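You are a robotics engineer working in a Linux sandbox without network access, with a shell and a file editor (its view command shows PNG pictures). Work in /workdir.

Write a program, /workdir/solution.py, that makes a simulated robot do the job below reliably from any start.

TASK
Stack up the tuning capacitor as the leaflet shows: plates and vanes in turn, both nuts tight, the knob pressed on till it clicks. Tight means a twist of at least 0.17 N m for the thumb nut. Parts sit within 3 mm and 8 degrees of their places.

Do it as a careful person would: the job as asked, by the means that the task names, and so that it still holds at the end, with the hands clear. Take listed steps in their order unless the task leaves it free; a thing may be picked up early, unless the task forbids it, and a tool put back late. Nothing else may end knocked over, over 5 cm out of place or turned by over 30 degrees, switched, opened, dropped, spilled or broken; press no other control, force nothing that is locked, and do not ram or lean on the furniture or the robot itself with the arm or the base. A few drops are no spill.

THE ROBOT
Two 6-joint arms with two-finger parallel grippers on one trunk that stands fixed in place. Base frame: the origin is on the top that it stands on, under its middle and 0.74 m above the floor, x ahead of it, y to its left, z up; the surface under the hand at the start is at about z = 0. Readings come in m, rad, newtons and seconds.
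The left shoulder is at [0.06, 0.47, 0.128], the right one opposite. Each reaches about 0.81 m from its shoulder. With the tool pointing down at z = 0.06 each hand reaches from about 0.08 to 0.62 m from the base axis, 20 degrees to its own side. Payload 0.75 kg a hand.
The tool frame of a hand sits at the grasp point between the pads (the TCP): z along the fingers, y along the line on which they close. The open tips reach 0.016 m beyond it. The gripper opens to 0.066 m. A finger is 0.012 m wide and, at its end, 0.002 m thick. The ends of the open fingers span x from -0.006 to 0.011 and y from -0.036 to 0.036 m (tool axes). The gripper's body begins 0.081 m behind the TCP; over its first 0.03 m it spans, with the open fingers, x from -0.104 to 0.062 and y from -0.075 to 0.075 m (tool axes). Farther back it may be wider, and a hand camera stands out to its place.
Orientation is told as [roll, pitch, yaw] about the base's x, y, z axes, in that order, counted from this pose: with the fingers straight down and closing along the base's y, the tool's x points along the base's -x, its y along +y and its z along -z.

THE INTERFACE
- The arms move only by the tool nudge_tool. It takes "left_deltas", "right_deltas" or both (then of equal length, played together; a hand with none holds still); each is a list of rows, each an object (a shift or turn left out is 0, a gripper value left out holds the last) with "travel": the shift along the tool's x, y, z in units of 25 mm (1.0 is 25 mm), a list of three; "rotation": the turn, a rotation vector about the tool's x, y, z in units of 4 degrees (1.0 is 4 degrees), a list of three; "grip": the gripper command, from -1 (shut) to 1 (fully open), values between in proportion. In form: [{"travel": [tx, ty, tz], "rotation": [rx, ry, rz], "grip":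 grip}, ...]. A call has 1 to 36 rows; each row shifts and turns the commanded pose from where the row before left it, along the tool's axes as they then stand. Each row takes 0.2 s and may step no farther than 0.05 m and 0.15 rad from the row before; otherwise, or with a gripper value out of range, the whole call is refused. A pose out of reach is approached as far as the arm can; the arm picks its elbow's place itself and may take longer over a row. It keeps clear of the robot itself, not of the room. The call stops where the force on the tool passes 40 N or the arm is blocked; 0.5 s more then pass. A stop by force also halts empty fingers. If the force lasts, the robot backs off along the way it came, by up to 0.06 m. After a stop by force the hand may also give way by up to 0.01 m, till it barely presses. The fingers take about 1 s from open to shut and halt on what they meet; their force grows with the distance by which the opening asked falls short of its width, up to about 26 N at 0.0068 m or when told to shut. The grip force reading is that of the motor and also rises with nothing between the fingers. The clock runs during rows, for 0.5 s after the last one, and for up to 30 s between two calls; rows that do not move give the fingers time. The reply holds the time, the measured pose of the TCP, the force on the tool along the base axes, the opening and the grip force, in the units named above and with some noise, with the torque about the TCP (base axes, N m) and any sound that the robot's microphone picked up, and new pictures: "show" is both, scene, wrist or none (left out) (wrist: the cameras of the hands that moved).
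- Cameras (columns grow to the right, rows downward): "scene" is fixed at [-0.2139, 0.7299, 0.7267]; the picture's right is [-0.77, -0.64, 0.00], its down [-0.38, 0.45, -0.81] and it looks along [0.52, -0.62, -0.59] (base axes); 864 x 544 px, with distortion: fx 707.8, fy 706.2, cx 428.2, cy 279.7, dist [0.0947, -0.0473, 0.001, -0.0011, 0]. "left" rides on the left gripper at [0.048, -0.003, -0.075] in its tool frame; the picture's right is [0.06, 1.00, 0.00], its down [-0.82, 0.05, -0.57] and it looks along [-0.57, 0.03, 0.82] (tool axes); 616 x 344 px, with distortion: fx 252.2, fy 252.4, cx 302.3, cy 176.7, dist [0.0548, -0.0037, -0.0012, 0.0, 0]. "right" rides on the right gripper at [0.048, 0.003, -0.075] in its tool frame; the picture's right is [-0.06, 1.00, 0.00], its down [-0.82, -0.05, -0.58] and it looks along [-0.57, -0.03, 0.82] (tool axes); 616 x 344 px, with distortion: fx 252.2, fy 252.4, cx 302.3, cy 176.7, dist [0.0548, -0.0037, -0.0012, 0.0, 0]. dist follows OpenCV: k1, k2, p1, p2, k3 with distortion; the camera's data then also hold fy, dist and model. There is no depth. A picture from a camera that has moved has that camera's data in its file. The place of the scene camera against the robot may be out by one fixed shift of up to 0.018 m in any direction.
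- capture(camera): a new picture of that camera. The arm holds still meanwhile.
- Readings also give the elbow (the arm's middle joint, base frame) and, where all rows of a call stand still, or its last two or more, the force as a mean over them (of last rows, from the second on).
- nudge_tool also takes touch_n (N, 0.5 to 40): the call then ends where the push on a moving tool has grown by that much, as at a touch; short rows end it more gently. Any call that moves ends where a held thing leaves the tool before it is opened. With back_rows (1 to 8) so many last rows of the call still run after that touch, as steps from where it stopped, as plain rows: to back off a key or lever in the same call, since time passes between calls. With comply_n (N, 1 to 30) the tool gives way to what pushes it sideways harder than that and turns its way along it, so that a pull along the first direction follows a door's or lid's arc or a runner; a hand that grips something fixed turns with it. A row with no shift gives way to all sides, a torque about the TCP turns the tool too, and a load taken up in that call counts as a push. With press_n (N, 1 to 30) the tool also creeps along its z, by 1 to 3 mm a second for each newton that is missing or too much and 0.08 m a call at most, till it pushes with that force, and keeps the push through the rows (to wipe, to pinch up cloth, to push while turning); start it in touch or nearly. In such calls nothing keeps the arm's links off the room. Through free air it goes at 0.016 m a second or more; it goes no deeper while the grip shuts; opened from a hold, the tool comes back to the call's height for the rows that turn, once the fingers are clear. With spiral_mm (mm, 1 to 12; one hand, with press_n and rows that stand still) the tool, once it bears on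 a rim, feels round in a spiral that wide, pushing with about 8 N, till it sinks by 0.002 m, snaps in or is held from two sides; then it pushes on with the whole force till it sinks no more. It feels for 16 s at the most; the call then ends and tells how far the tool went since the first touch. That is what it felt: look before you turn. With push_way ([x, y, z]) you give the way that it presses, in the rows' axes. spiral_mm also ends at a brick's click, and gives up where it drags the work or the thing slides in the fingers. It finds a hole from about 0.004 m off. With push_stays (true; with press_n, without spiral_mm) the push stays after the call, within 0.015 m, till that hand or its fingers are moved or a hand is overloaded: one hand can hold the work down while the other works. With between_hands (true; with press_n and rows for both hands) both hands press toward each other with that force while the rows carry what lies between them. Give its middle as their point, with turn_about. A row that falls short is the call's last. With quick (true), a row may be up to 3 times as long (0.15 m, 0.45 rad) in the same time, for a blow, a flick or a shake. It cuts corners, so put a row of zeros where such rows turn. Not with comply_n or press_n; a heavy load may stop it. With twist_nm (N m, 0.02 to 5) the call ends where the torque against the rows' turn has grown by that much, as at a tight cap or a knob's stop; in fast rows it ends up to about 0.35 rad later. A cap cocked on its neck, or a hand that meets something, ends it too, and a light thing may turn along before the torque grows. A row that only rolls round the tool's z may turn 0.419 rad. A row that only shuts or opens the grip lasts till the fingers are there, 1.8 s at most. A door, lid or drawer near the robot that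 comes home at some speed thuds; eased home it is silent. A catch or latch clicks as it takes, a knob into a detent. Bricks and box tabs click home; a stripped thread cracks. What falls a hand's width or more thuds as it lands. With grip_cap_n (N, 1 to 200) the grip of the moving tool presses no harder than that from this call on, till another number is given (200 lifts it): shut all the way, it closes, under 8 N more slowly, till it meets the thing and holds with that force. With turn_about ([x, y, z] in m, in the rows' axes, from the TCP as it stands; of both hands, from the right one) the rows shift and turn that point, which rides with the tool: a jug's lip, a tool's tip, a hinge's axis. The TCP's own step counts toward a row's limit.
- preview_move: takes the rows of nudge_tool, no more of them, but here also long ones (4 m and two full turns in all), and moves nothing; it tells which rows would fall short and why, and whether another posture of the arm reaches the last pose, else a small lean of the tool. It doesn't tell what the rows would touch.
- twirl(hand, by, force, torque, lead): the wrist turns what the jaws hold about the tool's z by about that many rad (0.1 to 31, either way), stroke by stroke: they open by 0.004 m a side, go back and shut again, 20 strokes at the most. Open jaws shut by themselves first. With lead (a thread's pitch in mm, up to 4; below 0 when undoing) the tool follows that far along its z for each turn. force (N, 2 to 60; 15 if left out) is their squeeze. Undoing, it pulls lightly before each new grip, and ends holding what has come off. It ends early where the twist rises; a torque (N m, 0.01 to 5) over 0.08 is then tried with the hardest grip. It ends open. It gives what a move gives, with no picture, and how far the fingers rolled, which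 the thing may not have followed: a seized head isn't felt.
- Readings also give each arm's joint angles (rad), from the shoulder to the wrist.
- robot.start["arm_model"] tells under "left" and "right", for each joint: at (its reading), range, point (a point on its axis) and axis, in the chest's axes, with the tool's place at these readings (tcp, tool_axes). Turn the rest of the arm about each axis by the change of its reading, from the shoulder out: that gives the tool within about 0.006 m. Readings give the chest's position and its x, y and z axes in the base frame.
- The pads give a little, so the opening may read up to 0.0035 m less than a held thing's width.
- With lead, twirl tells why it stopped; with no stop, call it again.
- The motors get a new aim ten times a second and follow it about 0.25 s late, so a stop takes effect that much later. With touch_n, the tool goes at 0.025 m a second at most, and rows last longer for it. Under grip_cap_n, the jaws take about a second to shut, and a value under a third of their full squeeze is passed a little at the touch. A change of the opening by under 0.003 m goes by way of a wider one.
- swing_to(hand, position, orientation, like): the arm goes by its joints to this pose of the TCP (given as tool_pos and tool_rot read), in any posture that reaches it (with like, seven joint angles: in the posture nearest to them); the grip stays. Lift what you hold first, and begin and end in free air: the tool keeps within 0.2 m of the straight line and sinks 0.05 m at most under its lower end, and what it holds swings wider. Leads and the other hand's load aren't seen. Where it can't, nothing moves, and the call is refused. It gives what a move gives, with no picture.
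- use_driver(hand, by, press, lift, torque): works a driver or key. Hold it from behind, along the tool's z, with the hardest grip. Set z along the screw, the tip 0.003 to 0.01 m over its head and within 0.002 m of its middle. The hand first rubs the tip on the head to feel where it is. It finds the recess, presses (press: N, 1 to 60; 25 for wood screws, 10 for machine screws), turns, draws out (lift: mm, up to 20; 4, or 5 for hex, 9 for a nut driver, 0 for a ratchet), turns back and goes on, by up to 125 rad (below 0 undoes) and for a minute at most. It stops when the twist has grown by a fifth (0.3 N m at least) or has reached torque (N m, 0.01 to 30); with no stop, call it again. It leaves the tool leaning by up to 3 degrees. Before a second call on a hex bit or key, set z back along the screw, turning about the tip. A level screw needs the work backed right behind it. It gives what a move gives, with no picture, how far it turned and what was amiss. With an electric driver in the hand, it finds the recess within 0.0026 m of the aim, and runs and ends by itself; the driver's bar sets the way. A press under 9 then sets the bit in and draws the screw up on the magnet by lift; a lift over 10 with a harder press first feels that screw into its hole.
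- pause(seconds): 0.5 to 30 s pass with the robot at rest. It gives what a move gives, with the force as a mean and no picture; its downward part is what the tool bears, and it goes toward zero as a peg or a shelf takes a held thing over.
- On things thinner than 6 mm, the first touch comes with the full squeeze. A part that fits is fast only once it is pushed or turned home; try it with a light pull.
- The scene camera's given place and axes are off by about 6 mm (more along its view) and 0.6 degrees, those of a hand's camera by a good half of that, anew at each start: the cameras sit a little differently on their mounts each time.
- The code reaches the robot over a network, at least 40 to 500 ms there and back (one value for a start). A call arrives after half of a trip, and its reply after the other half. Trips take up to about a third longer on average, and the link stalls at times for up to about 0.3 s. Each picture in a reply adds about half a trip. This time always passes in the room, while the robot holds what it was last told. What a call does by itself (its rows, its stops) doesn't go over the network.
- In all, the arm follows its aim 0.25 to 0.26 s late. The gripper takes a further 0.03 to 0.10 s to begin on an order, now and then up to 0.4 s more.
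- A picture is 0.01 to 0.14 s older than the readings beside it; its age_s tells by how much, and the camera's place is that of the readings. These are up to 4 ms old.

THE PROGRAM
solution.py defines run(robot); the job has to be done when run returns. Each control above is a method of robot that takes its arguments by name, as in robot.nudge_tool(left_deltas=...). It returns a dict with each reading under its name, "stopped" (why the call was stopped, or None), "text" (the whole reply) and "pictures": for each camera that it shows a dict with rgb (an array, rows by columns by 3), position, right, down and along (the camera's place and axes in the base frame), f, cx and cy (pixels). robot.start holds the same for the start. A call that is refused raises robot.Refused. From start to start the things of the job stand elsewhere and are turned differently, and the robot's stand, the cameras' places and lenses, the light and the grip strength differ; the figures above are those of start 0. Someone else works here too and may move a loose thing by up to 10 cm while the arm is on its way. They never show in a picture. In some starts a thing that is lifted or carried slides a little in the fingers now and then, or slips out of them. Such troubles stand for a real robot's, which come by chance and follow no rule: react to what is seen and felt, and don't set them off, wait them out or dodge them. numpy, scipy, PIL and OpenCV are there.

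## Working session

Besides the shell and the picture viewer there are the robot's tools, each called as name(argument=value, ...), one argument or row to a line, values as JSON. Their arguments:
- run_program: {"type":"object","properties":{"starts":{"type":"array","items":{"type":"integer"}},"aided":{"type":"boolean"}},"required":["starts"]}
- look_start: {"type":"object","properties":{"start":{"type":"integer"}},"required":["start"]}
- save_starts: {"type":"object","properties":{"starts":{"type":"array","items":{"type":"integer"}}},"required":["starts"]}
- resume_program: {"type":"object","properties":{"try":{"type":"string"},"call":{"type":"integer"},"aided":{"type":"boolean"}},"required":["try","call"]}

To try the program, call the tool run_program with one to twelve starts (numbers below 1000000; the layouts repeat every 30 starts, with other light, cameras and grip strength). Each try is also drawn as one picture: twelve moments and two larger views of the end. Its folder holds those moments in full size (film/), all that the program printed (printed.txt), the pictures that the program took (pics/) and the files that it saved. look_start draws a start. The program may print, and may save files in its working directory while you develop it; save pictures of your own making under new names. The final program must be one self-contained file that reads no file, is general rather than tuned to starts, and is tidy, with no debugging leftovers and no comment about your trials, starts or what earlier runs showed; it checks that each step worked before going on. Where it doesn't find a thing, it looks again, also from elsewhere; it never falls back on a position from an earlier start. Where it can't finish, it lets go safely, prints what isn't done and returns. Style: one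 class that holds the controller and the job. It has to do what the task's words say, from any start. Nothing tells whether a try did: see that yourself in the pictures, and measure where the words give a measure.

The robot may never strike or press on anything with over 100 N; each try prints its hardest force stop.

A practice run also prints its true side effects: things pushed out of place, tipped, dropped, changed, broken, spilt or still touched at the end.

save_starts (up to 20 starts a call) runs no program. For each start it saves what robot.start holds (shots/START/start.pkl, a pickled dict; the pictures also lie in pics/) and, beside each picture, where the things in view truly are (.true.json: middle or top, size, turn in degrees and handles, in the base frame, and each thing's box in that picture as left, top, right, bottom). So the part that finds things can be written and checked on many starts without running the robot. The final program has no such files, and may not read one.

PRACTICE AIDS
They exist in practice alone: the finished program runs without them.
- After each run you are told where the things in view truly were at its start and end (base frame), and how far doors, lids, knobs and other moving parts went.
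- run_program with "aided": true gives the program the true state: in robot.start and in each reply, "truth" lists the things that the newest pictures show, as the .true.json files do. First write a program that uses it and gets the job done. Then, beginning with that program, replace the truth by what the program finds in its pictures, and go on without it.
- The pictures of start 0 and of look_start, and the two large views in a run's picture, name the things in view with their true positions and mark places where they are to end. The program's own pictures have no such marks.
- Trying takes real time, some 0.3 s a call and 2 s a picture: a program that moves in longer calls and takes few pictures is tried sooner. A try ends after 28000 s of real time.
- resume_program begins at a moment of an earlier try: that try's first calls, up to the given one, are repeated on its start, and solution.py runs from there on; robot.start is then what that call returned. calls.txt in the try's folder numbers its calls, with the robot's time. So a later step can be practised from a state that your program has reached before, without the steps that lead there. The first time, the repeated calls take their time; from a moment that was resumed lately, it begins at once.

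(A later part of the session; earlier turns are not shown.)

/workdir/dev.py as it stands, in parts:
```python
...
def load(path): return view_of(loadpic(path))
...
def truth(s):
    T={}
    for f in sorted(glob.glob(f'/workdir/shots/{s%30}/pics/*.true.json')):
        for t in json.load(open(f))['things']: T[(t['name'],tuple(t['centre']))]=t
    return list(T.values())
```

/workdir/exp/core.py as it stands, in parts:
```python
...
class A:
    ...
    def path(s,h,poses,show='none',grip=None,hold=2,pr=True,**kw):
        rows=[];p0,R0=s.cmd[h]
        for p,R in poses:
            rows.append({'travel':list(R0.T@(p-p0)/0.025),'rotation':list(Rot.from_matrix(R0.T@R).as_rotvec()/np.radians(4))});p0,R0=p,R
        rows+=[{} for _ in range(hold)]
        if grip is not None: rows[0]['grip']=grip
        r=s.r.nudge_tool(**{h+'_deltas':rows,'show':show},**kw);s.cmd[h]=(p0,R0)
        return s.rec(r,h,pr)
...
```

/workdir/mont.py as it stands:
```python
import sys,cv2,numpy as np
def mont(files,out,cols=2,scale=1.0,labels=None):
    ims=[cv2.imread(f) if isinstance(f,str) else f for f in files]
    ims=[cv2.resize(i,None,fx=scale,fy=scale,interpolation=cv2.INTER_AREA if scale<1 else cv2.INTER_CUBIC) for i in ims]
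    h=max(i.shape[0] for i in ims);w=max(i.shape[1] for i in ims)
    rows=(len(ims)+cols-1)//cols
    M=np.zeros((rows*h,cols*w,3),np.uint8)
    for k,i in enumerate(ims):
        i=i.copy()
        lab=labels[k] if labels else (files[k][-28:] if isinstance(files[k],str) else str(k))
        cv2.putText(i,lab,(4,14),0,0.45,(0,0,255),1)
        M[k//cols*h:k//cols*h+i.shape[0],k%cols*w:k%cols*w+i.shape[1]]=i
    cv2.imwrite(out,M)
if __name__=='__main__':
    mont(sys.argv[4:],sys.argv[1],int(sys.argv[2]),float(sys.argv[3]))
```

run_program(
  starts=[1020,1023,1027,1032,1034,1038,1041,1044],
  aided=false,
)

```text
start 1020: the program ran to its end; ended at 1077 s after 411 calls; force stops 0; side effects: none; picture: runs/035_start1020/film.png
truly, at the start (base frame, m): capacitor base middle [0.325, -0.012, 0.051], turned 169.0 degrees; notched plate middle [0.164, 0.331, 0.015], turned -177.0 degrees; notched plate middle [0.304, 0.381, 0.009], turned -151.0 degrees; notched plate middle [0.16, 0.121, 0.01], turned -74.0 degrees; notched plate middle [0.474, 0.326, 0.015], turned -173.0 degrees; ceramic end plate middle [0.232, 0.259, 0.02], turned 175.0 degrees; brass vane middle [0.421, -0.133, 0.006], turned -94.0 degrees; brass vane middle [0.575, -0.365, 0.006], turned 97.0 degrees; brass vane middle [0.288, -0.194, 0.015], turned 48.0 degrees; brass vane middle [0.322, -0.294, 0.015], turned -175.0 degrees; red collar middle [0.211, -0.395, 0.014], turned -127.0 degrees; thumb nut middle [0.122, -0.287, 0.007], turned -174.0 degrees; thumb nut middle [0.131, -0.352, 0.007], turned 58.0 degrees; fluted black knob middle [0.17, -0.074, 0.01], turned 18.0 degrees; vane board middle [0.32, -0.31, 0.005], turned -90.0 degrees; leaflet middle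 [0.583, -0.057, 0.133], turned -91.0 degrees
truly, at the end (base frame, m): capacitor base middle [0.31, -0.006, 0.051], turned 170.0 degrees; notched plate middle [0.308, -0.02, 0.041], turned 170.0 degrees; notched plate middle [0.307, -0.019, 0.029], turned 170.0 degrees; notched plate middle [0.308, -0.02, 0.053], turned 170.0 degrees; notched plate middle [0.308, -0.019, 0.065], turned 170.0 degrees; ceramic end plate middle [0.31, -0.006, 0.074], turned 170.0 degrees; brass vane middle [0.299, 0.009, 0.041], turned 170.0 degrees; brass vane middle [0.298, 0.009, 0.065], turned 170.0 degrees; brass vane middle [0.298, 0.008, 0.053], turned 170.0 degrees; brass vane middle [0.298, 0.009, 0.029], turned 170.0 degrees; thumb nut middle [0.355, -0.028, 0.085], turned 66.0 degrees; thumb nut middle [0.26, -0.011, 0.085], turned -25.0 degrees; fluted black knob middle [0.312, 0.006, 0.1], turned 8.0 degrees; yellow test lead middle [0.32, 0.42, 0.003]; blue test lead middle [0.319, -0.51, 0.003]; vane board middle [0.319, -0.31, 0.005], turned -90.0 degrees
Done: stacked, both nuts tight, the knob clicked on.

start 1023: the program ran to its end; ended at 1239 s after 452 calls; force stops 0; side effects: none; picture: runs/035_start1023/film.png
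truly, at the start (base frame, m): capacitor base middle [0.288, 0.038, 0.051], turned -7.0 degrees; notched plate middle [0.181, 0.169, 0.009], turned -165.0 degrees; notched plate middle [0.137, 0.285, 0.006], turned 102.0 degrees; notched plate middle [0.388, 0.222, 0.021], turned -31.0 degrees; notched plate middle [0.459, 0.388, 0.017], turned -170.0 degrees; ceramic end plate middle [0.431, 0.007, 0.004], turned -86.0 degrees; brass vane middle [0.412, -0.149, 0.015], turned -90.0 degrees; brass vane middle [0.412, -0.293, 0.015], turned 93.0 degrees; brass vane middle [0.293, -0.094, 0.015], turned 87.0 degrees; brass vane middle [0.295, -0.305, 0.015], turned -30.0 degrees; red collar middle [0.147, 0.006, 0.005], turned 27.0 degrees; thumb nut middle [0.201, -0.338, 0.011], turned 53.0 degrees; thumb nut middle [0.114, -0.15, 0.007], turned 16.0 degrees; fluted black knob middle [0.232, -0.192, 0.019], turned 84.0 degrees; leaflet middle [0.591, 0.029, 0.133], turned -89.0 degrees; plate board middle [0.32, 0.32, 0.008], turned -90.0 degrees
truly, at the end (base frame, m): capacitor base middle [0.242, 0.01, 0.051], turned -8.0 degrees; notched plate middle [0.244, 0.023, 0.053], turned -8.0 degrees; notched plate middle [0.243, 0.023, 0.064], turned -9.0 degrees; notched plate middle [0.244, 0.023, 0.029], turned -8.0 degrees; notched plate middle [0.244, 0.023, 0.041], turned -8.0 degrees; ceramic end plate middle [0.242, 0.011, 0.074], turned -8.0 degrees; brass vane middle [0.254, -0.005, 0.064], turned -9.0 degrees; red collar middle [0.24, -0.003, 0.083], turned -12.0 degrees; thumb nut middle [0.291, 0.016, 0.085], turned 1.0 degrees; thumb nut middle [0.196, 0.031, 0.085], turned -113.0 degrees; fluted black knob middle [0.24, -0.002, 0.1], turned 80.0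 degrees; blue test lead middle [0.319, -0.41, 0.003]; blue plug middle [0.196, -0.437, 0.007], turned -90.0 degrees; blue plug middle [0.196, -0.382, 0.007], turned -90.0 degrees; plate board middle [0.32, 0.32, 0.008], turned -90.0 degrees; yellow test lead middle [0.319, 0.52, 0.003]
Done: stacked, both nuts tight, the knob clicked on.

start 1027: the program ran to its end; ended at 1023 s after 410 calls; force stops 0; side effects: none; picture: runs/035_start1027/film.png
truly, at the start (base frame, m): capacitor base middle [0.344, -0.108, 0.051], turned 3.0 degrees; notched plate middle [0.223, 0.314, 0.015], turned -50.0 degrees; notched plate middle [0.194, 0.191, 0.014], turned -180.0 degrees; notched plate middle [0.173, 0.005, 0.006], turned -56.0 degrees; notched plate middle [0.527, 0.235, 0.013], turned -111.0 degrees; ceramic end plate middle [0.364, 0.091, 0.02], turned -19.0 degrees; brass vane middle [0.156, -0.284, 0.006], turned 113.0 degrees; brass vane middle [0.471, -0.044, 0.006], turned 0.0 degrees; brass vane middle [0.574, -0.378, 0.006], turned -104.0 degrees; brass vane middle [0.346, -0.349, 0.015], turned -61.0 degrees; red collar middle [0.18, -0.101, 0.005], turned -14.0 degrees; thumb nut middle [0.371, -0.608, 0.007], turned 40.0 degrees; thumb nut middle [0.441, -0.23, 0.008], turned 129.0 degrees; fluted black knob middle [0.376, -0.233, 0.017], turned -9.0 degrees; plate board middle [0.37, 0.17, 0.008], turned -90.0 degrees; vane board middle [0.37, -0.36, 0.005], turned -90.0 degrees
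truly, at the end (base frame, m): capacitor base middle [0.293, -0.037, 0.051], turned 11.0 degrees; notched plate middle [0.291, -0.024, 0.053], turned 11.0 degrees; notched plate middle [0.291, -0.024, 0.029], turned 11.0 degrees; notched plate middle [0.291, -0.024, 0.064], turned 11.0 degrees; notched plate middle [0.291, -0.024, 0.041], turned 11.0 degrees; ceramic end plate middle [0.293, -0.036, 0.074], turned 11.0 degrees; brass vane middle [0.309, -0.046, 0.041], turned 11.0 degrees; brass vane middle [0.31, -0.046, 0.053], turned 10.0 degrees; brass vane middle [0.31, -0.046, 0.064], turned 11.0 degrees; brass vane middle [0.31, -0.046, 0.029], turned 11.0 degrees; thumb nut middle [0.338, -0.014, 0.085], turned -140.0 degrees; thumb nut middle [0.244, -0.032, 0.085], turned 12.0 degrees; fluted black knob middle [0.296, -0.049, 0.1], turned 29.0 degrees; vane board middle [0.37, -0.36, 0.005], turned -90.0 degrees; yellow plug middle [0.246, 0.397, 0.007], turned -90.0 degrees; red plug middle [0.256, 0.453, 0.007], turned -90.0 degrees
Done: stacked, both nuts tight, the knob clicked on.

start 1032: the program ran to its end; ended at 1139 s after 429 calls; force stops 0; side effects: none; picture: runs/035_start1032/film.png
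truly, at the start (base frame, m): capacitor base middle [0.298, 0.062, 0.051], turned -91.0 degrees; notched plate middle [0.284, 0.432, 0.017], turned -46.0 degrees; notched plate middle [0.243, 0.307, 0.022], turned 169.0 degrees; notched plate middle [0.205, 0.182, 0.012], turned -2.0 degrees; notched plate middle [0.436, 0.371, 0.021], turned -92.0 degrees; ceramic end plate middle [0.378, 0.226, 0.02], turned -4.0 degrees; brass vane middle [0.426, 0.081, 0.006], turned -169.0 degrees; brass vane middle [0.416, -0.143, 0.015], turned 98.0 degrees; brass vane middle [0.124, 0.085, 0.006], turned 160.0 degrees; brass vane middle [0.318, -0.176, 0.015], turned 91.0 degrees; red collar middle [0.508, -0.284, 0.005], turned -8.0 degrees; thumb nut middle [0.089, -0.144, 0.007], turned 152.0 degrees; thumb nut middle [0.136, -0.279, 0.007], turned -32.0 degrees; fluted black knob middle [0.152, -0.045, 0.01], turned 172.0 degrees; vane board middle [0.32, -0.21, 0.005], turned -90.0 degrees; leaflet middle [0.58, -0.041, 0.133], turned -89.0 degrees
truly, at the end (base frame, m): capacitor base middle [0.235, 0.001, 0.051], turned -89.0 degrees; notched plate middle [0.248, 0.001, 0.053], turned -89.0 degrees; notched plate middle [0.248, 0.001, 0.041], turned -89.0 degrees; notched plate middle [0.248, 0.001, 0.064], turned -89.0 degrees; notched plate middle [0.248, 0.002, 0.029], turned -89.0 degrees; ceramic end plate middle [0.235, 0.002, 0.074], turned -89.0 degrees; brass vane middle [0.223, -0.013, 0.053], turned -89.0 degrees; brass vane middle [0.223, -0.013, 0.064], turned -89.0 degrees; brass vane middle [0.223, -0.013, 0.029], turned -89.0 degrees; brass vane middle [0.223, -0.013, 0.041], turned -89.0 degrees; red collar middle [0.222, 0.001, 0.083],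 turned 102.0 degrees; thumb nut middle [0.248, 0.049, 0.085], turned -23.0 degrees; thumb nut middle [0.249, -0.047, 0.085], turned -153.0 degrees; fluted black knob middle [0.223, 0.001, 0.1], turned -127.0 degrees; blue test lead middle [0.319, -0.41, 0.003]; blue plug middle [0.196, -0.437, 0.007], turned -90.0 degrees
Done: stacked, both nuts tight, the knob clicked on.

start 1034: the program ran to its end; ended at 1457 s after 567 calls; force stops 0; side effects: none; picture: runs/035_start1034/film.png
truly, at the start (base frame, m): capacitor base middle [0.359, -0.009, 0.051], turned -90.0 degrees; notched plate middle [0.215, 0.389, 0.013], turned -94.0 degrees; notched plate middle [0.189, -0.025, 0.006], turned 149.0 degrees; notched plate middle [0.326, 0.439, 0.01], turned -153.0 degrees; notched plate middle [0.426, 0.221, 0.021], turned -144.0 degrees; ceramic end plate middle [0.181, 0.183, 0.012], turned -33.0 degrees; brass vane middle [0.336, -0.33, 0.015], turned -81.0 degrees; brass vane middle [0.491, -0.315, 0.015], turned 52.0 degrees; brass vane middle [0.334, -0.22, 0.015], turned 109.0 degrees; brass vane middle [0.157, -0.262, 0.006], turned -14.0 degrees; red collar middle [0.274, -0.419, 0.005], turned -33.0 degrees; thumb nut middle [0.32, -0.145, 0.016], turned -19.0 degrees; thumb nut middle [0.471, -0.049, 0.007], turned -37.0 degrees; fluted black knob middle [0.495, -0.126, 0.015], turned 29.0 degrees; plate board middle [0.37, 0.268, 0.008], turned -93.0 degrees; vane board middle [0.37, -0.26, 0.005], turned -90.0 degrees
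truly, at the end (base frame, m): capacitor base middle [0.35, -0.01, 0.051], turned -90.0 degrees; notched plate middle [0.363, -0.01, 0.064], turned -90.0 degrees; notched plate middle [0.363, -0.01, 0.029], turned -90.0 degrees; notched plate middle [0.363, -0.011, 0.041], turned -90.0 degrees; notched plate middle [0.363, -0.011, 0.053], turned -90.0 degrees; ceramic end plate middle [0.35, -0.01, 0.074], turned -90.0 degrees; brass vane middle [0.338, -0.024, 0.041], turned -90.0 degrees; brass vane middle [0.338, -0.024, 0.064], turned -90.0 degrees; brass vane middle [0.337, -0.025, 0.053], turned -90.0 degrees; brass vane middle [0.338, -0.024, 0.029], turned -90.0 degrees; red collar middle [0.337, -0.01, 0.083], turned 30.0 degrees; thumb nut middle [0.363, 0.038, 0.085], turned -43.0 degrees; thumb nut middle [0.364, -0.058, 0.085], turned -123.0 degrees; fluted black knob middle [0.338, -0.01, 0.1], turned 19.0 degrees; blue plug middle [0.282, -0.45, 0.007], turned -115.0 degrees; yellow plug middle [0.245, 0.443, 0.007], turned -89.0 degrees
Done: stacked, both nuts tight, the knob clicked on.

start 1038: the program ran to its end; ended at 1196 s after 444 calls; force stops 0; side effects: none; picture: runs/035_start1038/film.png
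truly, at the start (base frame, m): capacitor base middle [0.417, -0.019, 0.051], turned -32.0 degrees; notched plate middle [0.203, 0.08, 0.01], turned -74.0 degrees; notched plate middle [0.167, -0.115, 0.006], turned 145.0 degrees; notched plate middle [0.453, 0.348, 0.018], turned 89.0 degrees; ceramic end plate middle [0.377, 0.15, 0.02], turned -177.0 degrees; brass vane middle [0.3, -0.187, 0.014], turned 169.0 degrees; brass vane middle [0.171, -0.32, 0.006], turned -179.0 degrees; brass vane middle [0.177, -0.222, 0.006], turned 117.0 degrees; brass vane middle [0.377, -0.279, 0.015], turned 7.0 degrees; red collar middle [0.482, -0.183, 0.01], turned 96.0 degrees; thumb nut middle [0.448, -0.437, 0.011], turned 58.0 degrees; thumb nut middle [0.274, 0.04, 0.007], turned -13.0 degrees; fluted black knob middle [0.387, -0.397, 0.019], turned 126.0 degrees; plate board middle [0.342, 0.222, 0.008], turned -88.0 degrees; vane board middle [0.37, -0.31, 0.005], turned -90.0 degrees; leaflet middle [0.63, -0.045, 0.133], turned -90.0 degrees
truly, at the end (base frame, m): capacitor base middle [0.334, -0.027, 0.051], turned -35.0 degrees; notched plate middle [0.343, -0.016, 0.053], turned -35.0 degrees; notched plate middle [0.342, -0.016, 0.064], turned -35.0 degrees; notched plate middle [0.342, -0.016, 0.029], turned -35.0 degrees; notched plate middle [0.343, -0.016, 0.041], turned -35.0 degrees; ceramic end plate middle [0.334, -0.025, 0.074], turned -35.0 degrees; brass vane middle [0.339, -0.045, 0.064], turned -35.0 degrees; brass vane middle [0.339, -0.045, 0.041], turned -35.0 degrees; brass vane middle [0.339, -0.045, 0.029], turned -35.0 degrees; red collar middle [0.327, -0.037, 0.083], turned 111.0 degrees; thumb nut middle [0.382, -0.043, 0.085],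 turned 41.0 degrees; thumb nut middle [0.303, 0.012, 0.085], turned -173.0 degrees; fluted black knob middle [0.327, -0.036, 0.1], turned 150.0 degrees; yellow plug middle [0.246, 0.393, 0.007], turned -90.0 degrees; yellow test lead middle [0.37, 0.42, 0.003]; yellow plug middle [0.246, 0.447, 0.007], turned -90.0 degrees
The vane slipped out of the right hand.
Done: stacked, both nuts tight, the knob clicked on.

start 1041: the program ran to its end; ended at 1117 s after 460 calls; force stops 0; side effects: none; picture: runs/035_start1041/film.png
truly, at the start (base frame, m): capacitor base middle [0.373, 0.009, 0.051], turned -117.0 degrees; notched plate middle [0.219, 0.326, 0.015], turned 25.0 degrees; notched plate middle [0.188, 0.101, 0.006], turned -60.0 degrees; notched plate middle [0.299, 0.197, 0.022], turned 0.0 degrees; notched plate middle [0.456, 0.341, 0.021], turned -138.0 degrees; ceramic end plate middle [0.305, 0.426, 0.013], turned 0.0 degrees; brass vane middle [0.418, -0.13, 0.01], turned 89.0 degrees; brass vane middle [0.565, -0.289, 0.006], turned 63.0 degrees; brass vane middle [0.164, -0.228, 0.006], turned -109.0 degrees; brass vane middle [0.344, -0.237, 0.015], turned 40.0 degrees; red collar middle [0.173, -0.079, 0.005], turned -89.0 degrees; thumb nut middle [0.325, -0.124, 0.007], turned 67.0 degrees; thumb nut middle [0.268, -0.379, 0.016], turned 129.0 degrees; leaflet middle [0.628, 0.025, 0.133], turned -90.0 degrees; plate board middle [0.37, 0.277, 0.008], turned -90.0 degrees; vane board middle [0.37, -0.26, 0.005], turned -90.0 degrees
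truly, at the end (base frame, m): capacitor base middle [0.313, 0.004, 0.051], turned -102.0 degrees; notched plate middle [0.326, 0.002, 0.064], turned -102.0 degrees; notched plate middle [0.326, 0.001, 0.029], turned -102.0 degrees; notched plate middle [0.326, 0.001, 0.041], turned -102.0 degrees; notched plate middle [0.326, 0.001, 0.053], turned -102.0 degrees; ceramic end plate middle [0.313, 0.005, 0.074], turned -102.0 degrees; brass vane middle [0.297, -0.007, 0.064], turned -102.0 degrees; brass vane middle [0.298, -0.007, 0.029], turned -102.0 degrees; brass vane middle [0.297, -0.007, 0.053], turned -102.0 degrees; brass vane middle [0.297, -0.007, 0.041], turned -102.0 degrees; red collar middle [0.3, 0.007, 0.083], turned -40.0 degrees; thumb nut middle [0.316, -0.046, 0.085], turned 53.0 degrees; thumb nut middle [0.337, 0.048, 0.085], turned 29.0 degrees; fluted black knob middle [0.301, 0.007, 0.1], turned 30.0 degrees; blue plug middle [0.246, -0.432, 0.007], turned -90.0 degrees; yellow plug middle [0.246, 0.443, 0.007], turned -90.0 degrees
Done: stacked, both nuts tight, the knob clicked on.

start 1044: the program ran to its end; ended at 1068 s after 428 calls; force stops 0; side effects: none; picture: runs/035_start1044/film.png
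truly, at the start (base frame, m): capacitor base middle [0.36, 0.082, 0.051], turned 38.0 degrees; notched plate middle [0.26, 0.415, 0.02], turned 11.0 degrees; notched plate middle [0.246, 0.265, 0.022], turned 27.0 degrees; notched plate middle [0.155, 0.139, 0.006], turned -81.0 degrees; notched plate middle [0.423, 0.427, 0.02], turned -5.0 degrees; ceramic end plate middle [0.391, 0.247, 0.02], turned 2.0 degrees; brass vane middle [0.109, -0.246, 0.006], turned -65.0 degrees; brass vane middle [0.45, -0.229, 0.015], turned -52.0 degrees; brass vane middle [0.281, -0.119, 0.015], turned -8.0 degrees; brass vane middle [0.31, -0.259, 0.015], turned -90.0 degrees; red collar middle [0.431, -0.336, 0.01], turned 3.0 degrees; thumb nut middle [0.326, -0.202, 0.016], turned -9.0 degrees; thumb nut middle [0.243, -0.35, 0.007], turned -57.0 degrees; fluted black knob middle [0.176, 0.014, 0.01], turned -57.0 degrees; leaflet middle [0.586, 0.111, 0.133], turned -88.0 degrees; blue test lead middle [0.319, -0.41, 0.003]
truly, at the end (base frame, m): capacitor base middle [0.264, 0.025, 0.051], turned 36.0 degrees; notched plate middle [0.256, 0.036, 0.053], turned 36.0 degrees; notched plate middle [0.256, 0.036, 0.041], turned 36.0 degrees; notched plate middle [0.256, 0.036, 0.029], turned 36.0 degrees; notched plate middle [0.256, 0.036, 0.065], turned 36.0 degrees; ceramic end plate middle [0.263, 0.025, 0.074], turned 36.0 degrees; brass vane middle [0.282, 0.023, 0.065], turned 36.0 degrees; thumb nut middle [0.217, 0.008, 0.085], turned -136.0 degrees; thumb nut middle [0.294, 0.064, 0.085], turned 0.0 degrees; fluted black knob middle [0.271, 0.015, 0.1], turned 7.0 degrees; blue test lead middle [0.319, -0.41, 0.003]; plate board middle [0.319, 0.319, 0.008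], turned -88.0 degrees; yellow test lead middle [0.319, 0.52, 0.003]; blue plug middle [0.196, -0.437, 0.007], turned -90.0 degrees; blue plug middle [0.196, -0.382, 0.007], turned -90.0 degrees; yellow plug middle [0.196, 0.493, 0.007], turned -90.0 degrees
Done: stacked, both nuts tight, the knob clicked on.
```

```bash
cd /workdir; ls runs/035_start1034 runs/035_start1034/film; ls runs/035_start1034/pics | wc -l; python - <<'E'
import glob,os,cv2,numpy as np,json
exec(open('dev.py').read())
print([ (t['name'],t['centre'],t.get('yaw')) for t in truth(14) if 'plug' in t['name'] or 'lead' in t['name']])
for f in sorted(glob.glob('runs/035_start1034/pics/*.json'),key=lambda f:int(os.path.basename(f).split('_')[0])):
    p=json.load(open(f))
    if p['position'][1]<-.3 and p['position'][2]<.25: print(os.path.basename(f),np.round(p['position'],2),end='; ')
E
```

```text
runs/035_start1034:
calls.txt
film
film.png
pics
printed.txt
solution.py

runs/035_start1034/film:
00_0s.png
01_40s.png
02_106s.png
03_169s.png
04_240s.png
05_338s.png
06_522s.png
07_720s.png
08_947s.png
09_1106s.png
10_1294s.png
11_1457s.png
320
[]
090_right.json [ 0.13 -0.31  0.17]; 092_right.json [ 0.13 -0.31  0.12]; 097_right.json [ 0.13 -0.31  0.17]; 139_right.json [ 0.29 -0.33  0.17]; 141_right.json [ 0.29 -0.33  0.13]; 146_right.json [ 0.29 -0.33  0.18]; 253_right.json [ 0.52 -0.35  0.17]; 255_right.json [ 0.53 -0.35  0.13]; 260_right.json [ 0.53 -0.35  0.18]; 294_right.json [ 0.26 -0.39  0.17]; 296_right.json [ 0.22 -0.4   0.13]; 301_right.json [ 0.22 -0.39  0.17]; 602_right.json [ 0.49 -0.33  0.17]; 604_right.json [ 0.5  -0.33  0.13]; 610_right.json [ 0.5  -0.33  0.17]; 
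```

View /workdir/runs/035_start1034/film.png

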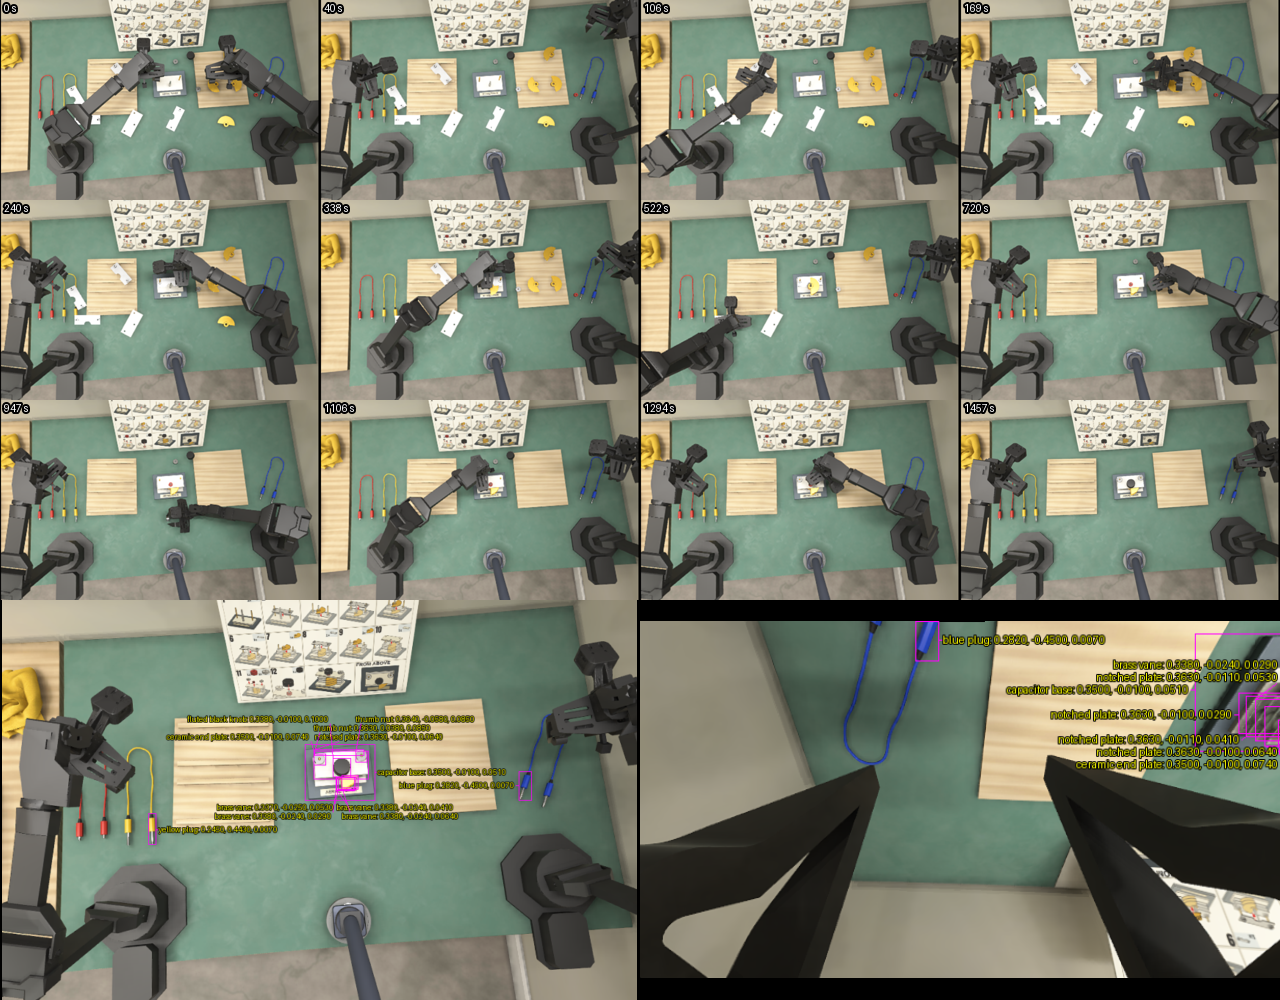

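```bash
cd /workdir; cat > tmp/ends.py <<'E'
import glob,sys,os,cv2,numpy as np
ims=[]
for d in sorted(glob.glob(f'runs/{sys.argv[1]}_start*')):
    im=cv2.imread(sorted(glob.glob(d+'/film/11_*'))[0]);im=cv2.resize(im,(440,275),interpolation=cv2.INTER_AREA);cv2.putText(im,d[-4:],(4,268),0,.6,(0,0,255),2);ims.append(im)
ims+=[0*ims[0]]*(-len(ims)%3)
cv2.imwrite('tmp/m1.png',np.vstack([np.hstack(ims[k:k+3]) for k in range(0,len(ims),3)]))
E
python tmp/ends.py 035; cat runs/035_start*/printed.txt
```

```text
Done: stacked, both nuts tight, the knob clicked on.
Done: stacked, both nuts tight, the knob clicked on.
Done: stacked, both nuts tight, the knob clicked on.
Done: stacked, both nuts tight, the knob clicked on.
Done: stacked, both nuts tight, the knob clicked on.
The vane slipped out of the right hand.
Done: stacked, both nuts tight, the knob clicked on.
Done: stacked, both nuts tight, the knob clicked on.
Done: stacked, both nuts tight, the knob clicked on.
```

View /workdir/tmp/m1.png

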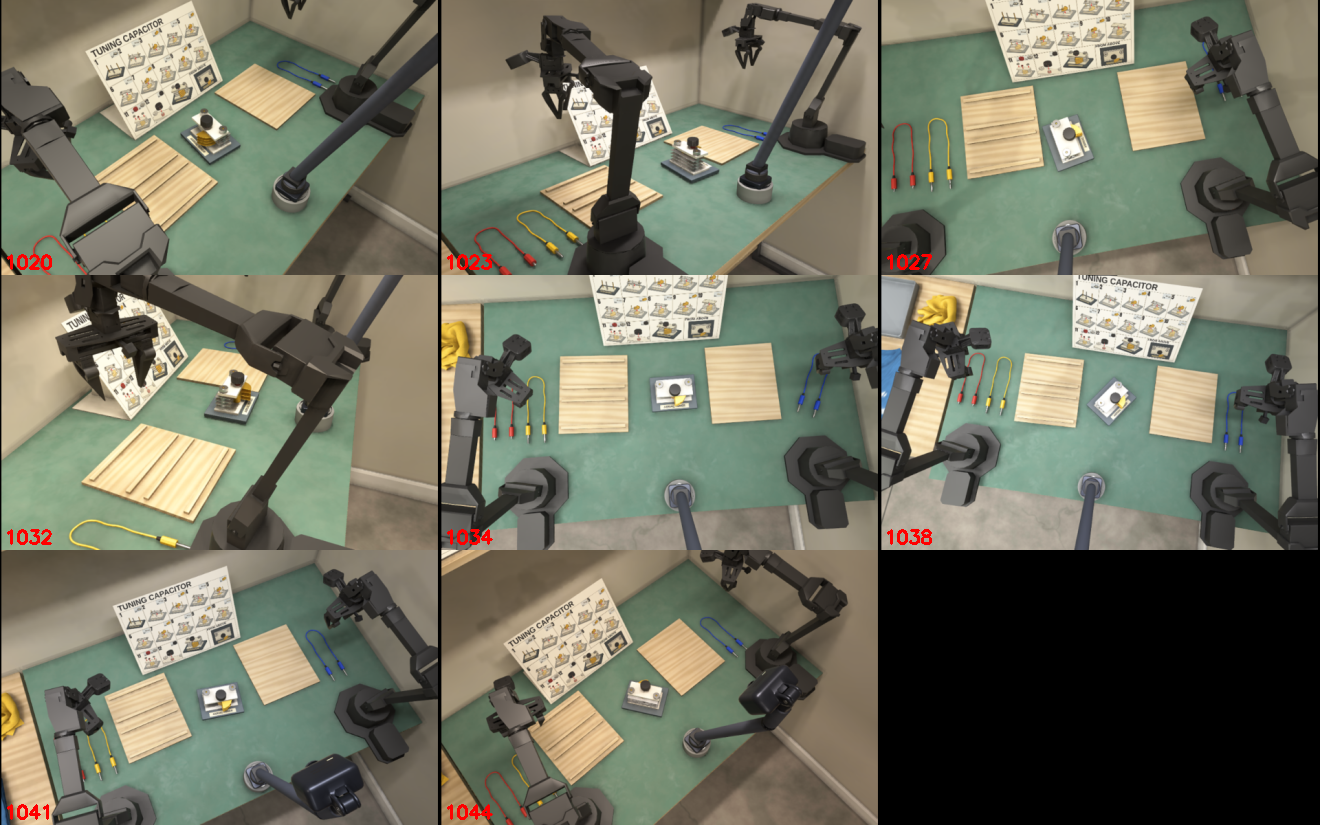

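```bash
cd /workdir; cmp solution.py tmp/final_v1.py
```

```text
(no output)
```

run_program(
  starts=[2011,2014,2015,2016,2018,2019,2025],
  aided=false,
)

```text
start 2011: the program ran to its end; ended at 1263 s after 480 calls; force stops 0; side effects: none; picture: runs/036_start2011/film.png
truly, at the start (base frame, m): capacitor base middle [0.311, 0.092, 0.051], turned 89.0 degrees; notched plate middle [0.126, 0.07, 0.006], turned 91.0 degrees; notched plate middle [0.202, 0.371, 0.02], turned 62.0 degrees; notched plate middle [0.148, -0.071, 0.006], turned -105.0 degrees; notched plate middle [0.32, 0.446, 0.019], turned 128.0 degrees; ceramic end plate middle [0.459, 0.475, 0.004], turned 168.0 degrees; brass vane middle [0.2, -0.259, 0.015], turned -100.0 degrees; brass vane middle [0.452, -0.323, 0.015], turned 159.0 degrees; brass vane middle [0.418, 0.021, 0.006], turned -179.0 degrees; brass vane middle [0.227, -0.041, 0.006], turned 1.0 degrees; red collar middle [0.415, -0.054, 0.005], turned 93.0 degrees; thumb nut middle [0.294, -0.031, 0.007], turned -57.0 degrees; thumb nut middle [0.115, -0.36, 0.007], turned 115.0 degrees; fluted black knob middle [0.325, -0.159, 0.019], turned -142.0 degrees; blue test lead middle [0.319, -0.41, 0.003]; leaflet middle [0.581, 0.026, 0.133], turned -91.0 degrees
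truly, at the end (base frame, m): capacitor base middle [0.256, 0.001, 0.051], turned 71.0 degrees; notched plate middle [0.243, 0.006, 0.029], turned 71.0 degrees; notched plate middle [0.243, 0.006, 0.053], turned 71.0 degrees; notched plate middle [0.244, 0.006, 0.065], turned 71.0 degrees; notched plate middle [0.244, 0.006, 0.041], turned 71.0 degrees; ceramic end plate middle [0.256, 0.002, 0.074], turned 71.0 degrees; brass vane middle [0.272, 0.011, 0.041], turned 71.0 degrees; brass vane middle [0.272, 0.011, 0.029], turned 71.0 degrees; brass vane middle [0.272, 0.011, 0.053], turned 69.0 degrees; brass vane middle [0.272, 0.011, 0.065], turned 71.0 degrees; red collar middle [0.268, -0.003, 0.083], turned 103.0 degrees; thumb nut middle [0.227, -0.039, 0.085], turned 165.0 degrees; thumb nut middle [0.258, 0.051, 0.085], turned -74.0 degrees; fluted black knob middle [0.267, -0.002, 0.1], turned -100.0 degrees; blue test lead middle [0.319, -0.41, 0.003]; plate board middle [0.309, 0.333, 0.008], turned -93.0 degrees
Done: stacked, both nuts tight, the knob clicked on.

start 2014: the program ran to its end; ended at 1150 s after 452 calls; force stops 0; side effects: none; picture: runs/036_start2014/film.png
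truly, at the start (base frame, m): capacitor base middle [0.337, -0.013, 0.051], turned -93.0 degrees; notched plate middle [0.309, 0.451, 0.013], turned 111.0 degrees; notched plate middle [0.294, 0.271, 0.022], turned 0.0 degrees; notched plate middle [0.416, 0.174, 0.018], turned -52.0 degrees; notched plate middle [0.519, 0.392, 0.01], turned 85.0 degrees; ceramic end plate middle [0.457, 0.025, 0.004], turned -94.0 degrees; brass vane middle [0.465, -0.143, 0.015], turned 172.0 degrees; brass vane middle [0.4, -0.287, 0.015], turned -144.0 degrees; brass vane middle [0.216, -0.15, 0.009], turned 163.0 degrees; brass vane middle [0.19, 0.065, 0.006], turned -153.0 degrees; red collar middle [0.334, -0.19, 0.014], turned -76.0 degrees; thumb nut middle [0.551, -0.302, 0.007], turned -144.0 degrees; thumb nut middle [0.375, -0.17, 0.016], turned 49.0 degrees; fluted black knob middle [0.303, -0.286, 0.019], turned 127.0 degrees; vane board middle [0.37, -0.26, 0.005], turned -90.0 degrees; plate board middle [0.365, 0.272, 0.008], turned -90.0 degrees
truly, at the end (base frame, m): capacitor base middle [0.337, -0.014, 0.051], turned -94.0 degrees; notched plate middle [0.351, -0.015, 0.053], turned -94.0 degrees; notched plate middle [0.351, -0.015, 0.029], turned -94.0 degrees; notched plate middle [0.351, -0.015, 0.041], turned -94.0 degrees; notched plate middle [0.351, -0.015, 0.064], turned -94.0 degrees; ceramic end plate middle [0.338, -0.013, 0.074], turned -93.0 degrees; brass vane middle [0.324, -0.027, 0.041], turned -93.0 degrees; brass vane middle [0.324, -0.027, 0.064], turned -94.0 degrees; brass vane middle [0.324, -0.027, 0.053], turned -94.0 degrees; brass vane middle [0.324, -0.027, 0.029], turned -93.0 degrees; red collar middle [0.325, -0.013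, 0.083], turned -49.0 degrees; thumb nut middle [0.354, 0.033, 0.085], turned 101.0 degrees; thumb nut middle [0.348, -0.062, 0.085], turned -171.0 degrees; fluted black knob middle [0.325, -0.013, 0.1], turned 154.0 degrees; blue plug middle [0.246, -0.433, 0.007], turned -90.0 degrees; blue test lead middle [0.369, -0.46, 0.003]
Done: stacked, both nuts tight, the knob clicked on.

start 2015: the program ran to its end; ended at 1313 s after 486 calls; force stops 0; side effects: none; picture: runs/036_start2015/film.png
truly, at the start (base frame, m): capacitor base middle [0.367, 0.095, 0.051], turned -93.0 degrees; notched plate middle [0.189, 0.373, 0.02], turned 65.0 degrees; notched plate middle [0.149, -0.021, 0.006], turned -130.0 degrees; notched plate middle [0.164, 0.13, 0.006], turned -110.0 degrees; notched plate middle [0.442, 0.375, 0.016], turned 44.0 degrees; ceramic end plate middle [0.367, 0.267, 0.02], turned -1.0 degrees; brass vane middle [0.52, -0.252, 0.006], turned 1.0 degrees; brass vane middle [0.412, -0.311, 0.015], turned 151.0 degrees; brass vane middle [0.117, -0.24, 0.006], turned -53.0 degrees; brass vane middle [0.404, -0.063, 0.006], turned 157.0 degrees; red collar middle [0.381, -0.229, 0.014], turned -166.0 degrees; thumb nut middle [0.254, 0.102, 0.007], turned 146.0 degrees; thumb nut middle [0.13, -0.167, 0.007], turned 179.0 degrees; fluted black knob middle [0.244, -0.036, 0.01], turned -84.0 degrees; leaflet middle [0.581, 0.066, 0.133], turned -91.0 degrees; vane board middle [0.32, -0.21, 0.005], turned -90.0 degrees
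truly, at the end (base frame, m): capacitor base middle [0.327, -0.004, 0.051], turned -92.0 degrees; notched plate middle [0.341, -0.005, 0.064], turned -92.0 degrees; notched plate middle [0.341, -0.005, 0.041], turned -92.0 degrees; notched plate middle [0.341, -0.005, 0.029], turned -92.0 degrees; ceramic end plate middle [0.328, -0.004, 0.074], turned -92.0 degrees; brass vane middle [0.315, -0.018, 0.041], turned -92.0 degrees; brass vane middle [0.315, -0.018, 0.029], turned -92.0 degrees; brass vane middle [0.315, -0.018, 0.053], turned -92.0 degrees; brass vane middle [0.315, -0.018, 0.064], turned -92.0 degrees; thumb nut middle [0.343, 0.044, 0.085], turned 99.0 degrees; thumb nut middle [0.34, -0.052, 0.085], turned 22.0 degrees; fluted black knob middle [0.315, -0.004, 0.1], turned -6.0 degrees; blue test lead middle [0.319, -0.41, 0.003]; plate board middle [0.296, 0.343, 0.008], turned -91.0 degrees; yellow test lead middle [0.319, 0.52, 0.003]; blue plug middle [0.196, -0.437, 0.007], turned -90.0 degrees
The vane slipped out of the right hand.
Done: stacked, both nuts tight, the knob clicked on.

start 2016: the program ran to its end; ended at 1135 s after 469 calls; force stops 0; side effects: none; picture: runs/036_start2016/film.png
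truly, at the start (base frame, m): capacitor base middle [0.39, 0.029, 0.051], turned -99.0 degrees; notched plate middle [0.286, 0.457, 0.012], turned -17.0 degrees; notched plate middle [0.395, 0.31, 0.02], turned 121.0 degrees; notched plate middle [0.179, 0.166, 0.006], turned -116.0 degrees; notched plate middle [0.51, 0.392, 0.017], turned 58.0 degrees; ceramic end plate middle [0.449, 0.195, 0.02], turned 0.0 degrees; brass vane middle [0.154, -0.195, 0.006], turned 65.0 degrees; brass vane middle [0.296, -0.217, 0.015], turned 87.0 degrees; brass vane middle [0.258, 0.022, 0.006], turned -11.0 degrees; brass vane middle [0.411, -0.103, 0.006], turned -87.0 degrees; red collar middle [0.145, 0.063, 0.005], turned -156.0 degrees; thumb nut middle [0.588, -0.257, 0.007], turned 155.0 degrees; thumb nut middle [0.411, -0.372, 0.016], turned -46.0 degrees; fluted black knob middle [0.209, -0.078, 0.01], turned 36.0 degrees; vane board middle [0.37, -0.26, 0.005], turned -90.0 degrees; leaflet middle [0.63, 0.005, 0.133], turned -90.0 degrees
truly, at the end (base frame, m): capacitor base middle [0.304, 0.008, 0.051], turned -100.0 degrees; notched plate middle [0.317, 0.006, 0.064], turned -100.0 degrees; notched plate middle [0.317, 0.006, 0.053], turned -100.0 degrees; notched plate middle [0.317, 0.006, 0.029], turned -100.0 degrees; notched plate middle [0.317, 0.006, 0.041], turned -100.0 degrees; ceramic end plate middle [0.304, 0.008, 0.074], turned -100.0 degrees; brass vane middle [0.289, -0.004, 0.041], turned -100.0 degrees; brass vane middle [0.289, -0.004, 0.029], turned -99.0 degrees; brass vane middle [0.289, -0.004, 0.053], turned -100.0 degrees; brass vane middle [0.289, -0.004, 0.064], turned -100.0 degrees; red collar middle [0.292, 0.011, 0.083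], turned -134.0 degrees; thumb nut middle [0.309, -0.042, 0.085], turned 104.0 degrees; thumb nut middle [0.326, 0.053, 0.085], turned -68.0 degrees; fluted black knob middle [0.292, 0.01, 0.1], turned 86.0 degrees; blue plug middle [0.246, -0.432, 0.007], turned -90.0 degrees; yellow plug middle [0.246, 0.443, 0.007], turned -90.0 degrees
Done: stacked, both nuts tight, the knob clicked on.

start 2018: the program ran to its end; ended at 1082 s after 445 calls; force stops 0; side effects: none; picture: runs/036_start2018/film.png
truly, at the start (base frame, m): capacitor base middle [0.356, 0.026, 0.051], turned 28.0 degrees; notched plate middle [0.265, 0.244, 0.017], turned -108.0 degrees; notched plate middle [0.31, 0.431, 0.009], turned 18.0 degrees; notched plate middle [0.167, 0.157, 0.009], turned 112.0 degrees; notched plate middle [0.46, 0.392, 0.016], turned 71.0 degrees; ceramic end plate middle [0.379, 0.241, 0.017], turned 79.0 degrees; brass vane middle [0.427, -0.146, 0.015], turned 22.0 degrees; brass vane middle [0.514, -0.29, 0.006], turned 91.0 degrees; brass vane middle [0.173, -0.027, 0.006], turned -172.0 degrees; brass vane middle [0.216, -0.219, 0.015], turned 176.0 degrees; red collar middle [0.095, -0.318, 0.005], turned 96.0 degrees; thumb nut middle [0.137, -0.281, 0.007], turned -142.0 degrees; thumb nut middle [0.107, -0.063, 0.007], turned -116.0 degrees; fluted black knob middle [0.3, -0.34, 0.019], turned 108.0 degrees; vane board middle [0.32, -0.26, 0.005], turned -90.0 degrees; plate board middle [0.32, 0.27, 0.008], turned -90.0 degrees
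truly, at the end (base frame, m): capacitor base middle [0.326, -0.001, 0.051], turned 26.0 degrees; notched plate middle [0.32, 0.011, 0.065], turned 26.0 degrees; notched plate middle [0.32, 0.011, 0.029], turned 26.0 degrees; notched plate middle [0.32, 0.011, 0.053], turned 26.0 degrees; notched plate middle [0.32, 0.011, 0.041], turned 27.0 degrees; ceramic end plate middle [0.326, -0.001, 0.074], turned 26.0 degrees; brass vane middle [0.344, -0.006, 0.053], turned 27.0 degrees; brass vane middle [0.344, -0.006, 0.029], turned 26.0 degrees; brass vane middle [0.344, -0.006, 0.064], turned 26.0 degrees; brass vane middle [0.344, -0.005, 0.041], turned 26.0 degrees; thumb nut middle [0.276, -0.01, 0.085], turned 134.0 degrees; thumb nut middle [0.362, 0.033, 0.085], turned 147.0 degrees; fluted black knob middle [0.331, -0.012, 0.1], turned 159.0 degrees; yellow test lead middle [0.32, 0.47, 0.003]; blue test lead middle [0.319, -0.46, 0.003]; yellow plug middle [0.196, 0.442, 0.007], turned -90.0 degrees
Done: stacked, both nuts tight, the knob clicked on.

start 2019: the program ran to its end; ended at 1107 s after 435 calls; force stops 0; side effects: none; picture: runs/036_start2019/film.png
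truly, at the start (base frame, m): capacitor base middle [0.182, -0.044, 0.051], turned 89.0 degrees; notched plate middle [0.299, 0.349, 0.022], turned 0.0 degrees; notched plate middle [0.376, 0.448, 0.011], turned 80.0 degrees; notched plate middle [0.45, 0.225, 0.021], turned 133.0 degrees; notched plate middle [0.193, 0.33, 0.006], turned -94.0 degrees; ceramic end plate middle [0.181, 0.198, 0.004], turned -92.0 degrees; brass vane middle [0.267, -0.281, 0.015], turned -119.0 degrees; brass vane middle [0.471, -0.337, 0.015], turned 22.0 degrees; brass vane middle [0.468, -0.082, 0.006], turned -77.0 degrees; brass vane middle [0.363, -0.284, 0.015], turned 179.0 degrees; red collar middle [0.36, 0.003, 0.005], turned 37.0 degrees; thumb nut middle [0.448, 0.071, 0.007], turned 86.0 degrees; thumb nut middle [0.173, -0.394, 0.007], turned -157.0 degrees; fluted black knob middle [0.37, -0.389, 0.019], turned -162.0 degrees; blue plug middle [0.246, -0.433, 0.007], turned -90.0 degrees; blue plug middle [0.246, -0.487, 0.007], turned -90.0 degrees
truly, at the end (base frame, m): capacitor base middle [0.182, -0.044, 0.051], turned 89.0 degrees; notched plate middle [0.169, -0.044, 0.029], turned 89.0 degrees; notched plate middle [0.169, -0.044, 0.064], turned 89.0 degrees; notched plate middle [0.169, -0.044, 0.041], turned 89.0 degrees; notched plate middle [0.169, -0.044, 0.053], turned 89.0 degrees; ceramic end plate middle [0.182, -0.044, 0.074], turned 89.0 degrees; brass vane middle [0.195, -0.03, 0.064], turned 88.0 degrees; brass vane middle [0.195, -0.03, 0.041], turned 89.0 degrees; brass vane middle [0.195, -0.03, 0.053], turned 89.0 degrees; brass vane middle [0.194, -0.03, 0.029], turned 89.0 degrees; thumb nut middle [0.168, -0.092, 0.085], turned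 -38.0 degrees; thumb nut middle [0.169, 0.004, 0.085], turned 74.0 degrees; fluted black knob middle [0.194, -0.044, 0.1], turned -103.0 degrees; blue plug middle [0.246, -0.433, 0.007], turned -90.0 degrees; yellow plug middle [0.246, 0.443, 0.007], turned -90.0 degrees; blue test lead middle [0.369, -0.46, 0.003]
Done: stacked, both nuts tight, the knob clicked on.

start 2025: the program ran to its end; ended at 1307 s after 490 calls; force stops 0; side effects: none; picture: runs/036_start2025/film.png
truly, at the start (base frame, m): capacitor base middle [0.35, 0.005, 0.051], turned -90.0 degrees; notched plate middle [0.218, 0.076, 0.013], turned 60.0 degrees; notched plate middle [0.333, 0.216, 0.021], turned -80.0 degrees; notched plate middle [0.201, -0.114, 0.013], turned -88.0 degrees; notched plate middle [0.175, 0.324, 0.015], turned -21.0 degrees; ceramic end plate middle [0.478, 0.44, 0.006], turned 1.0 degrees; brass vane middle [0.478, 0.038, 0.006], turned 163.0 degrees; brass vane middle [0.472, -0.055, 0.006], turned 92.0 degrees; brass vane middle [0.333, -0.228, 0.015], turned -76.0 degrees; brass vane middle [0.645, -0.294, 0.006], turned 34.0 degrees; red collar middle [0.138, -0.222, 0.005], turned -173.0 degrees; thumb nut middle [0.41, -0.33, 0.016], turned -137.0 degrees; thumb nut middle [0.518, -0.245, 0.007], turned -143.0 degrees; fluted black knob middle [0.364, -0.15, 0.019], turned 120.0 degrees; vane board middle [0.34, -0.228, 0.005], turned -91.0 degrees; plate board middle [0.341, 0.254, 0.008], turned -82.0 degrees
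truly, at the end (base frame, m): capacitor base middle [0.298, -0.015, 0.051], turned -77.0 degrees; notched plate middle [0.311, -0.013, 0.041], turned -77.0 degrees; notched plate middle [0.311, -0.012, 0.064], turned -77.0 degrees; notched plate middle [0.311, -0.012, 0.029], turned -77.0 degrees; notched plate middle [0.311, -0.012, 0.053], turned -77.0 degrees; ceramic end plate middle [0.298, -0.014, 0.074], turned -77.0 degrees; brass vane middle [0.289, -0.032, 0.064], turned -77.0 degrees; brass vane middle [0.289, -0.031, 0.041], turned -77.0 degrees; brass vane middle [0.289, -0.031, 0.029], turned -78.0 degrees; brass vane middle [0.289, -0.032, 0.053], turned -78.0 degrees; red collar middle [0.286, -0.018, 0.083], turned -179.0 degrees; thumb nut middle [0.301, 0.035, 0.085], turned 101.0 degrees; thumb nut middle [0.322, -0.059, 0.085], turned -78.0 degrees; fluted black knob middle [0.286, -0.018, 0.1], turned 134.0 degrees; yellow plug middle [0.246, 0.443, 0.007], turned -90.0 degrees; blue plug middle [0.246, -0.432, 0.007], turned -90.0 degrees
Done: stacked, both nuts tight, the knob clicked on.
```

```bash
cd /workdir && cmp solution.py tmp/final_v1.py && echo same && python tmp/ends.py 036 && ls tmp/m1.png
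```

```text
same
tmp/m1.png
```

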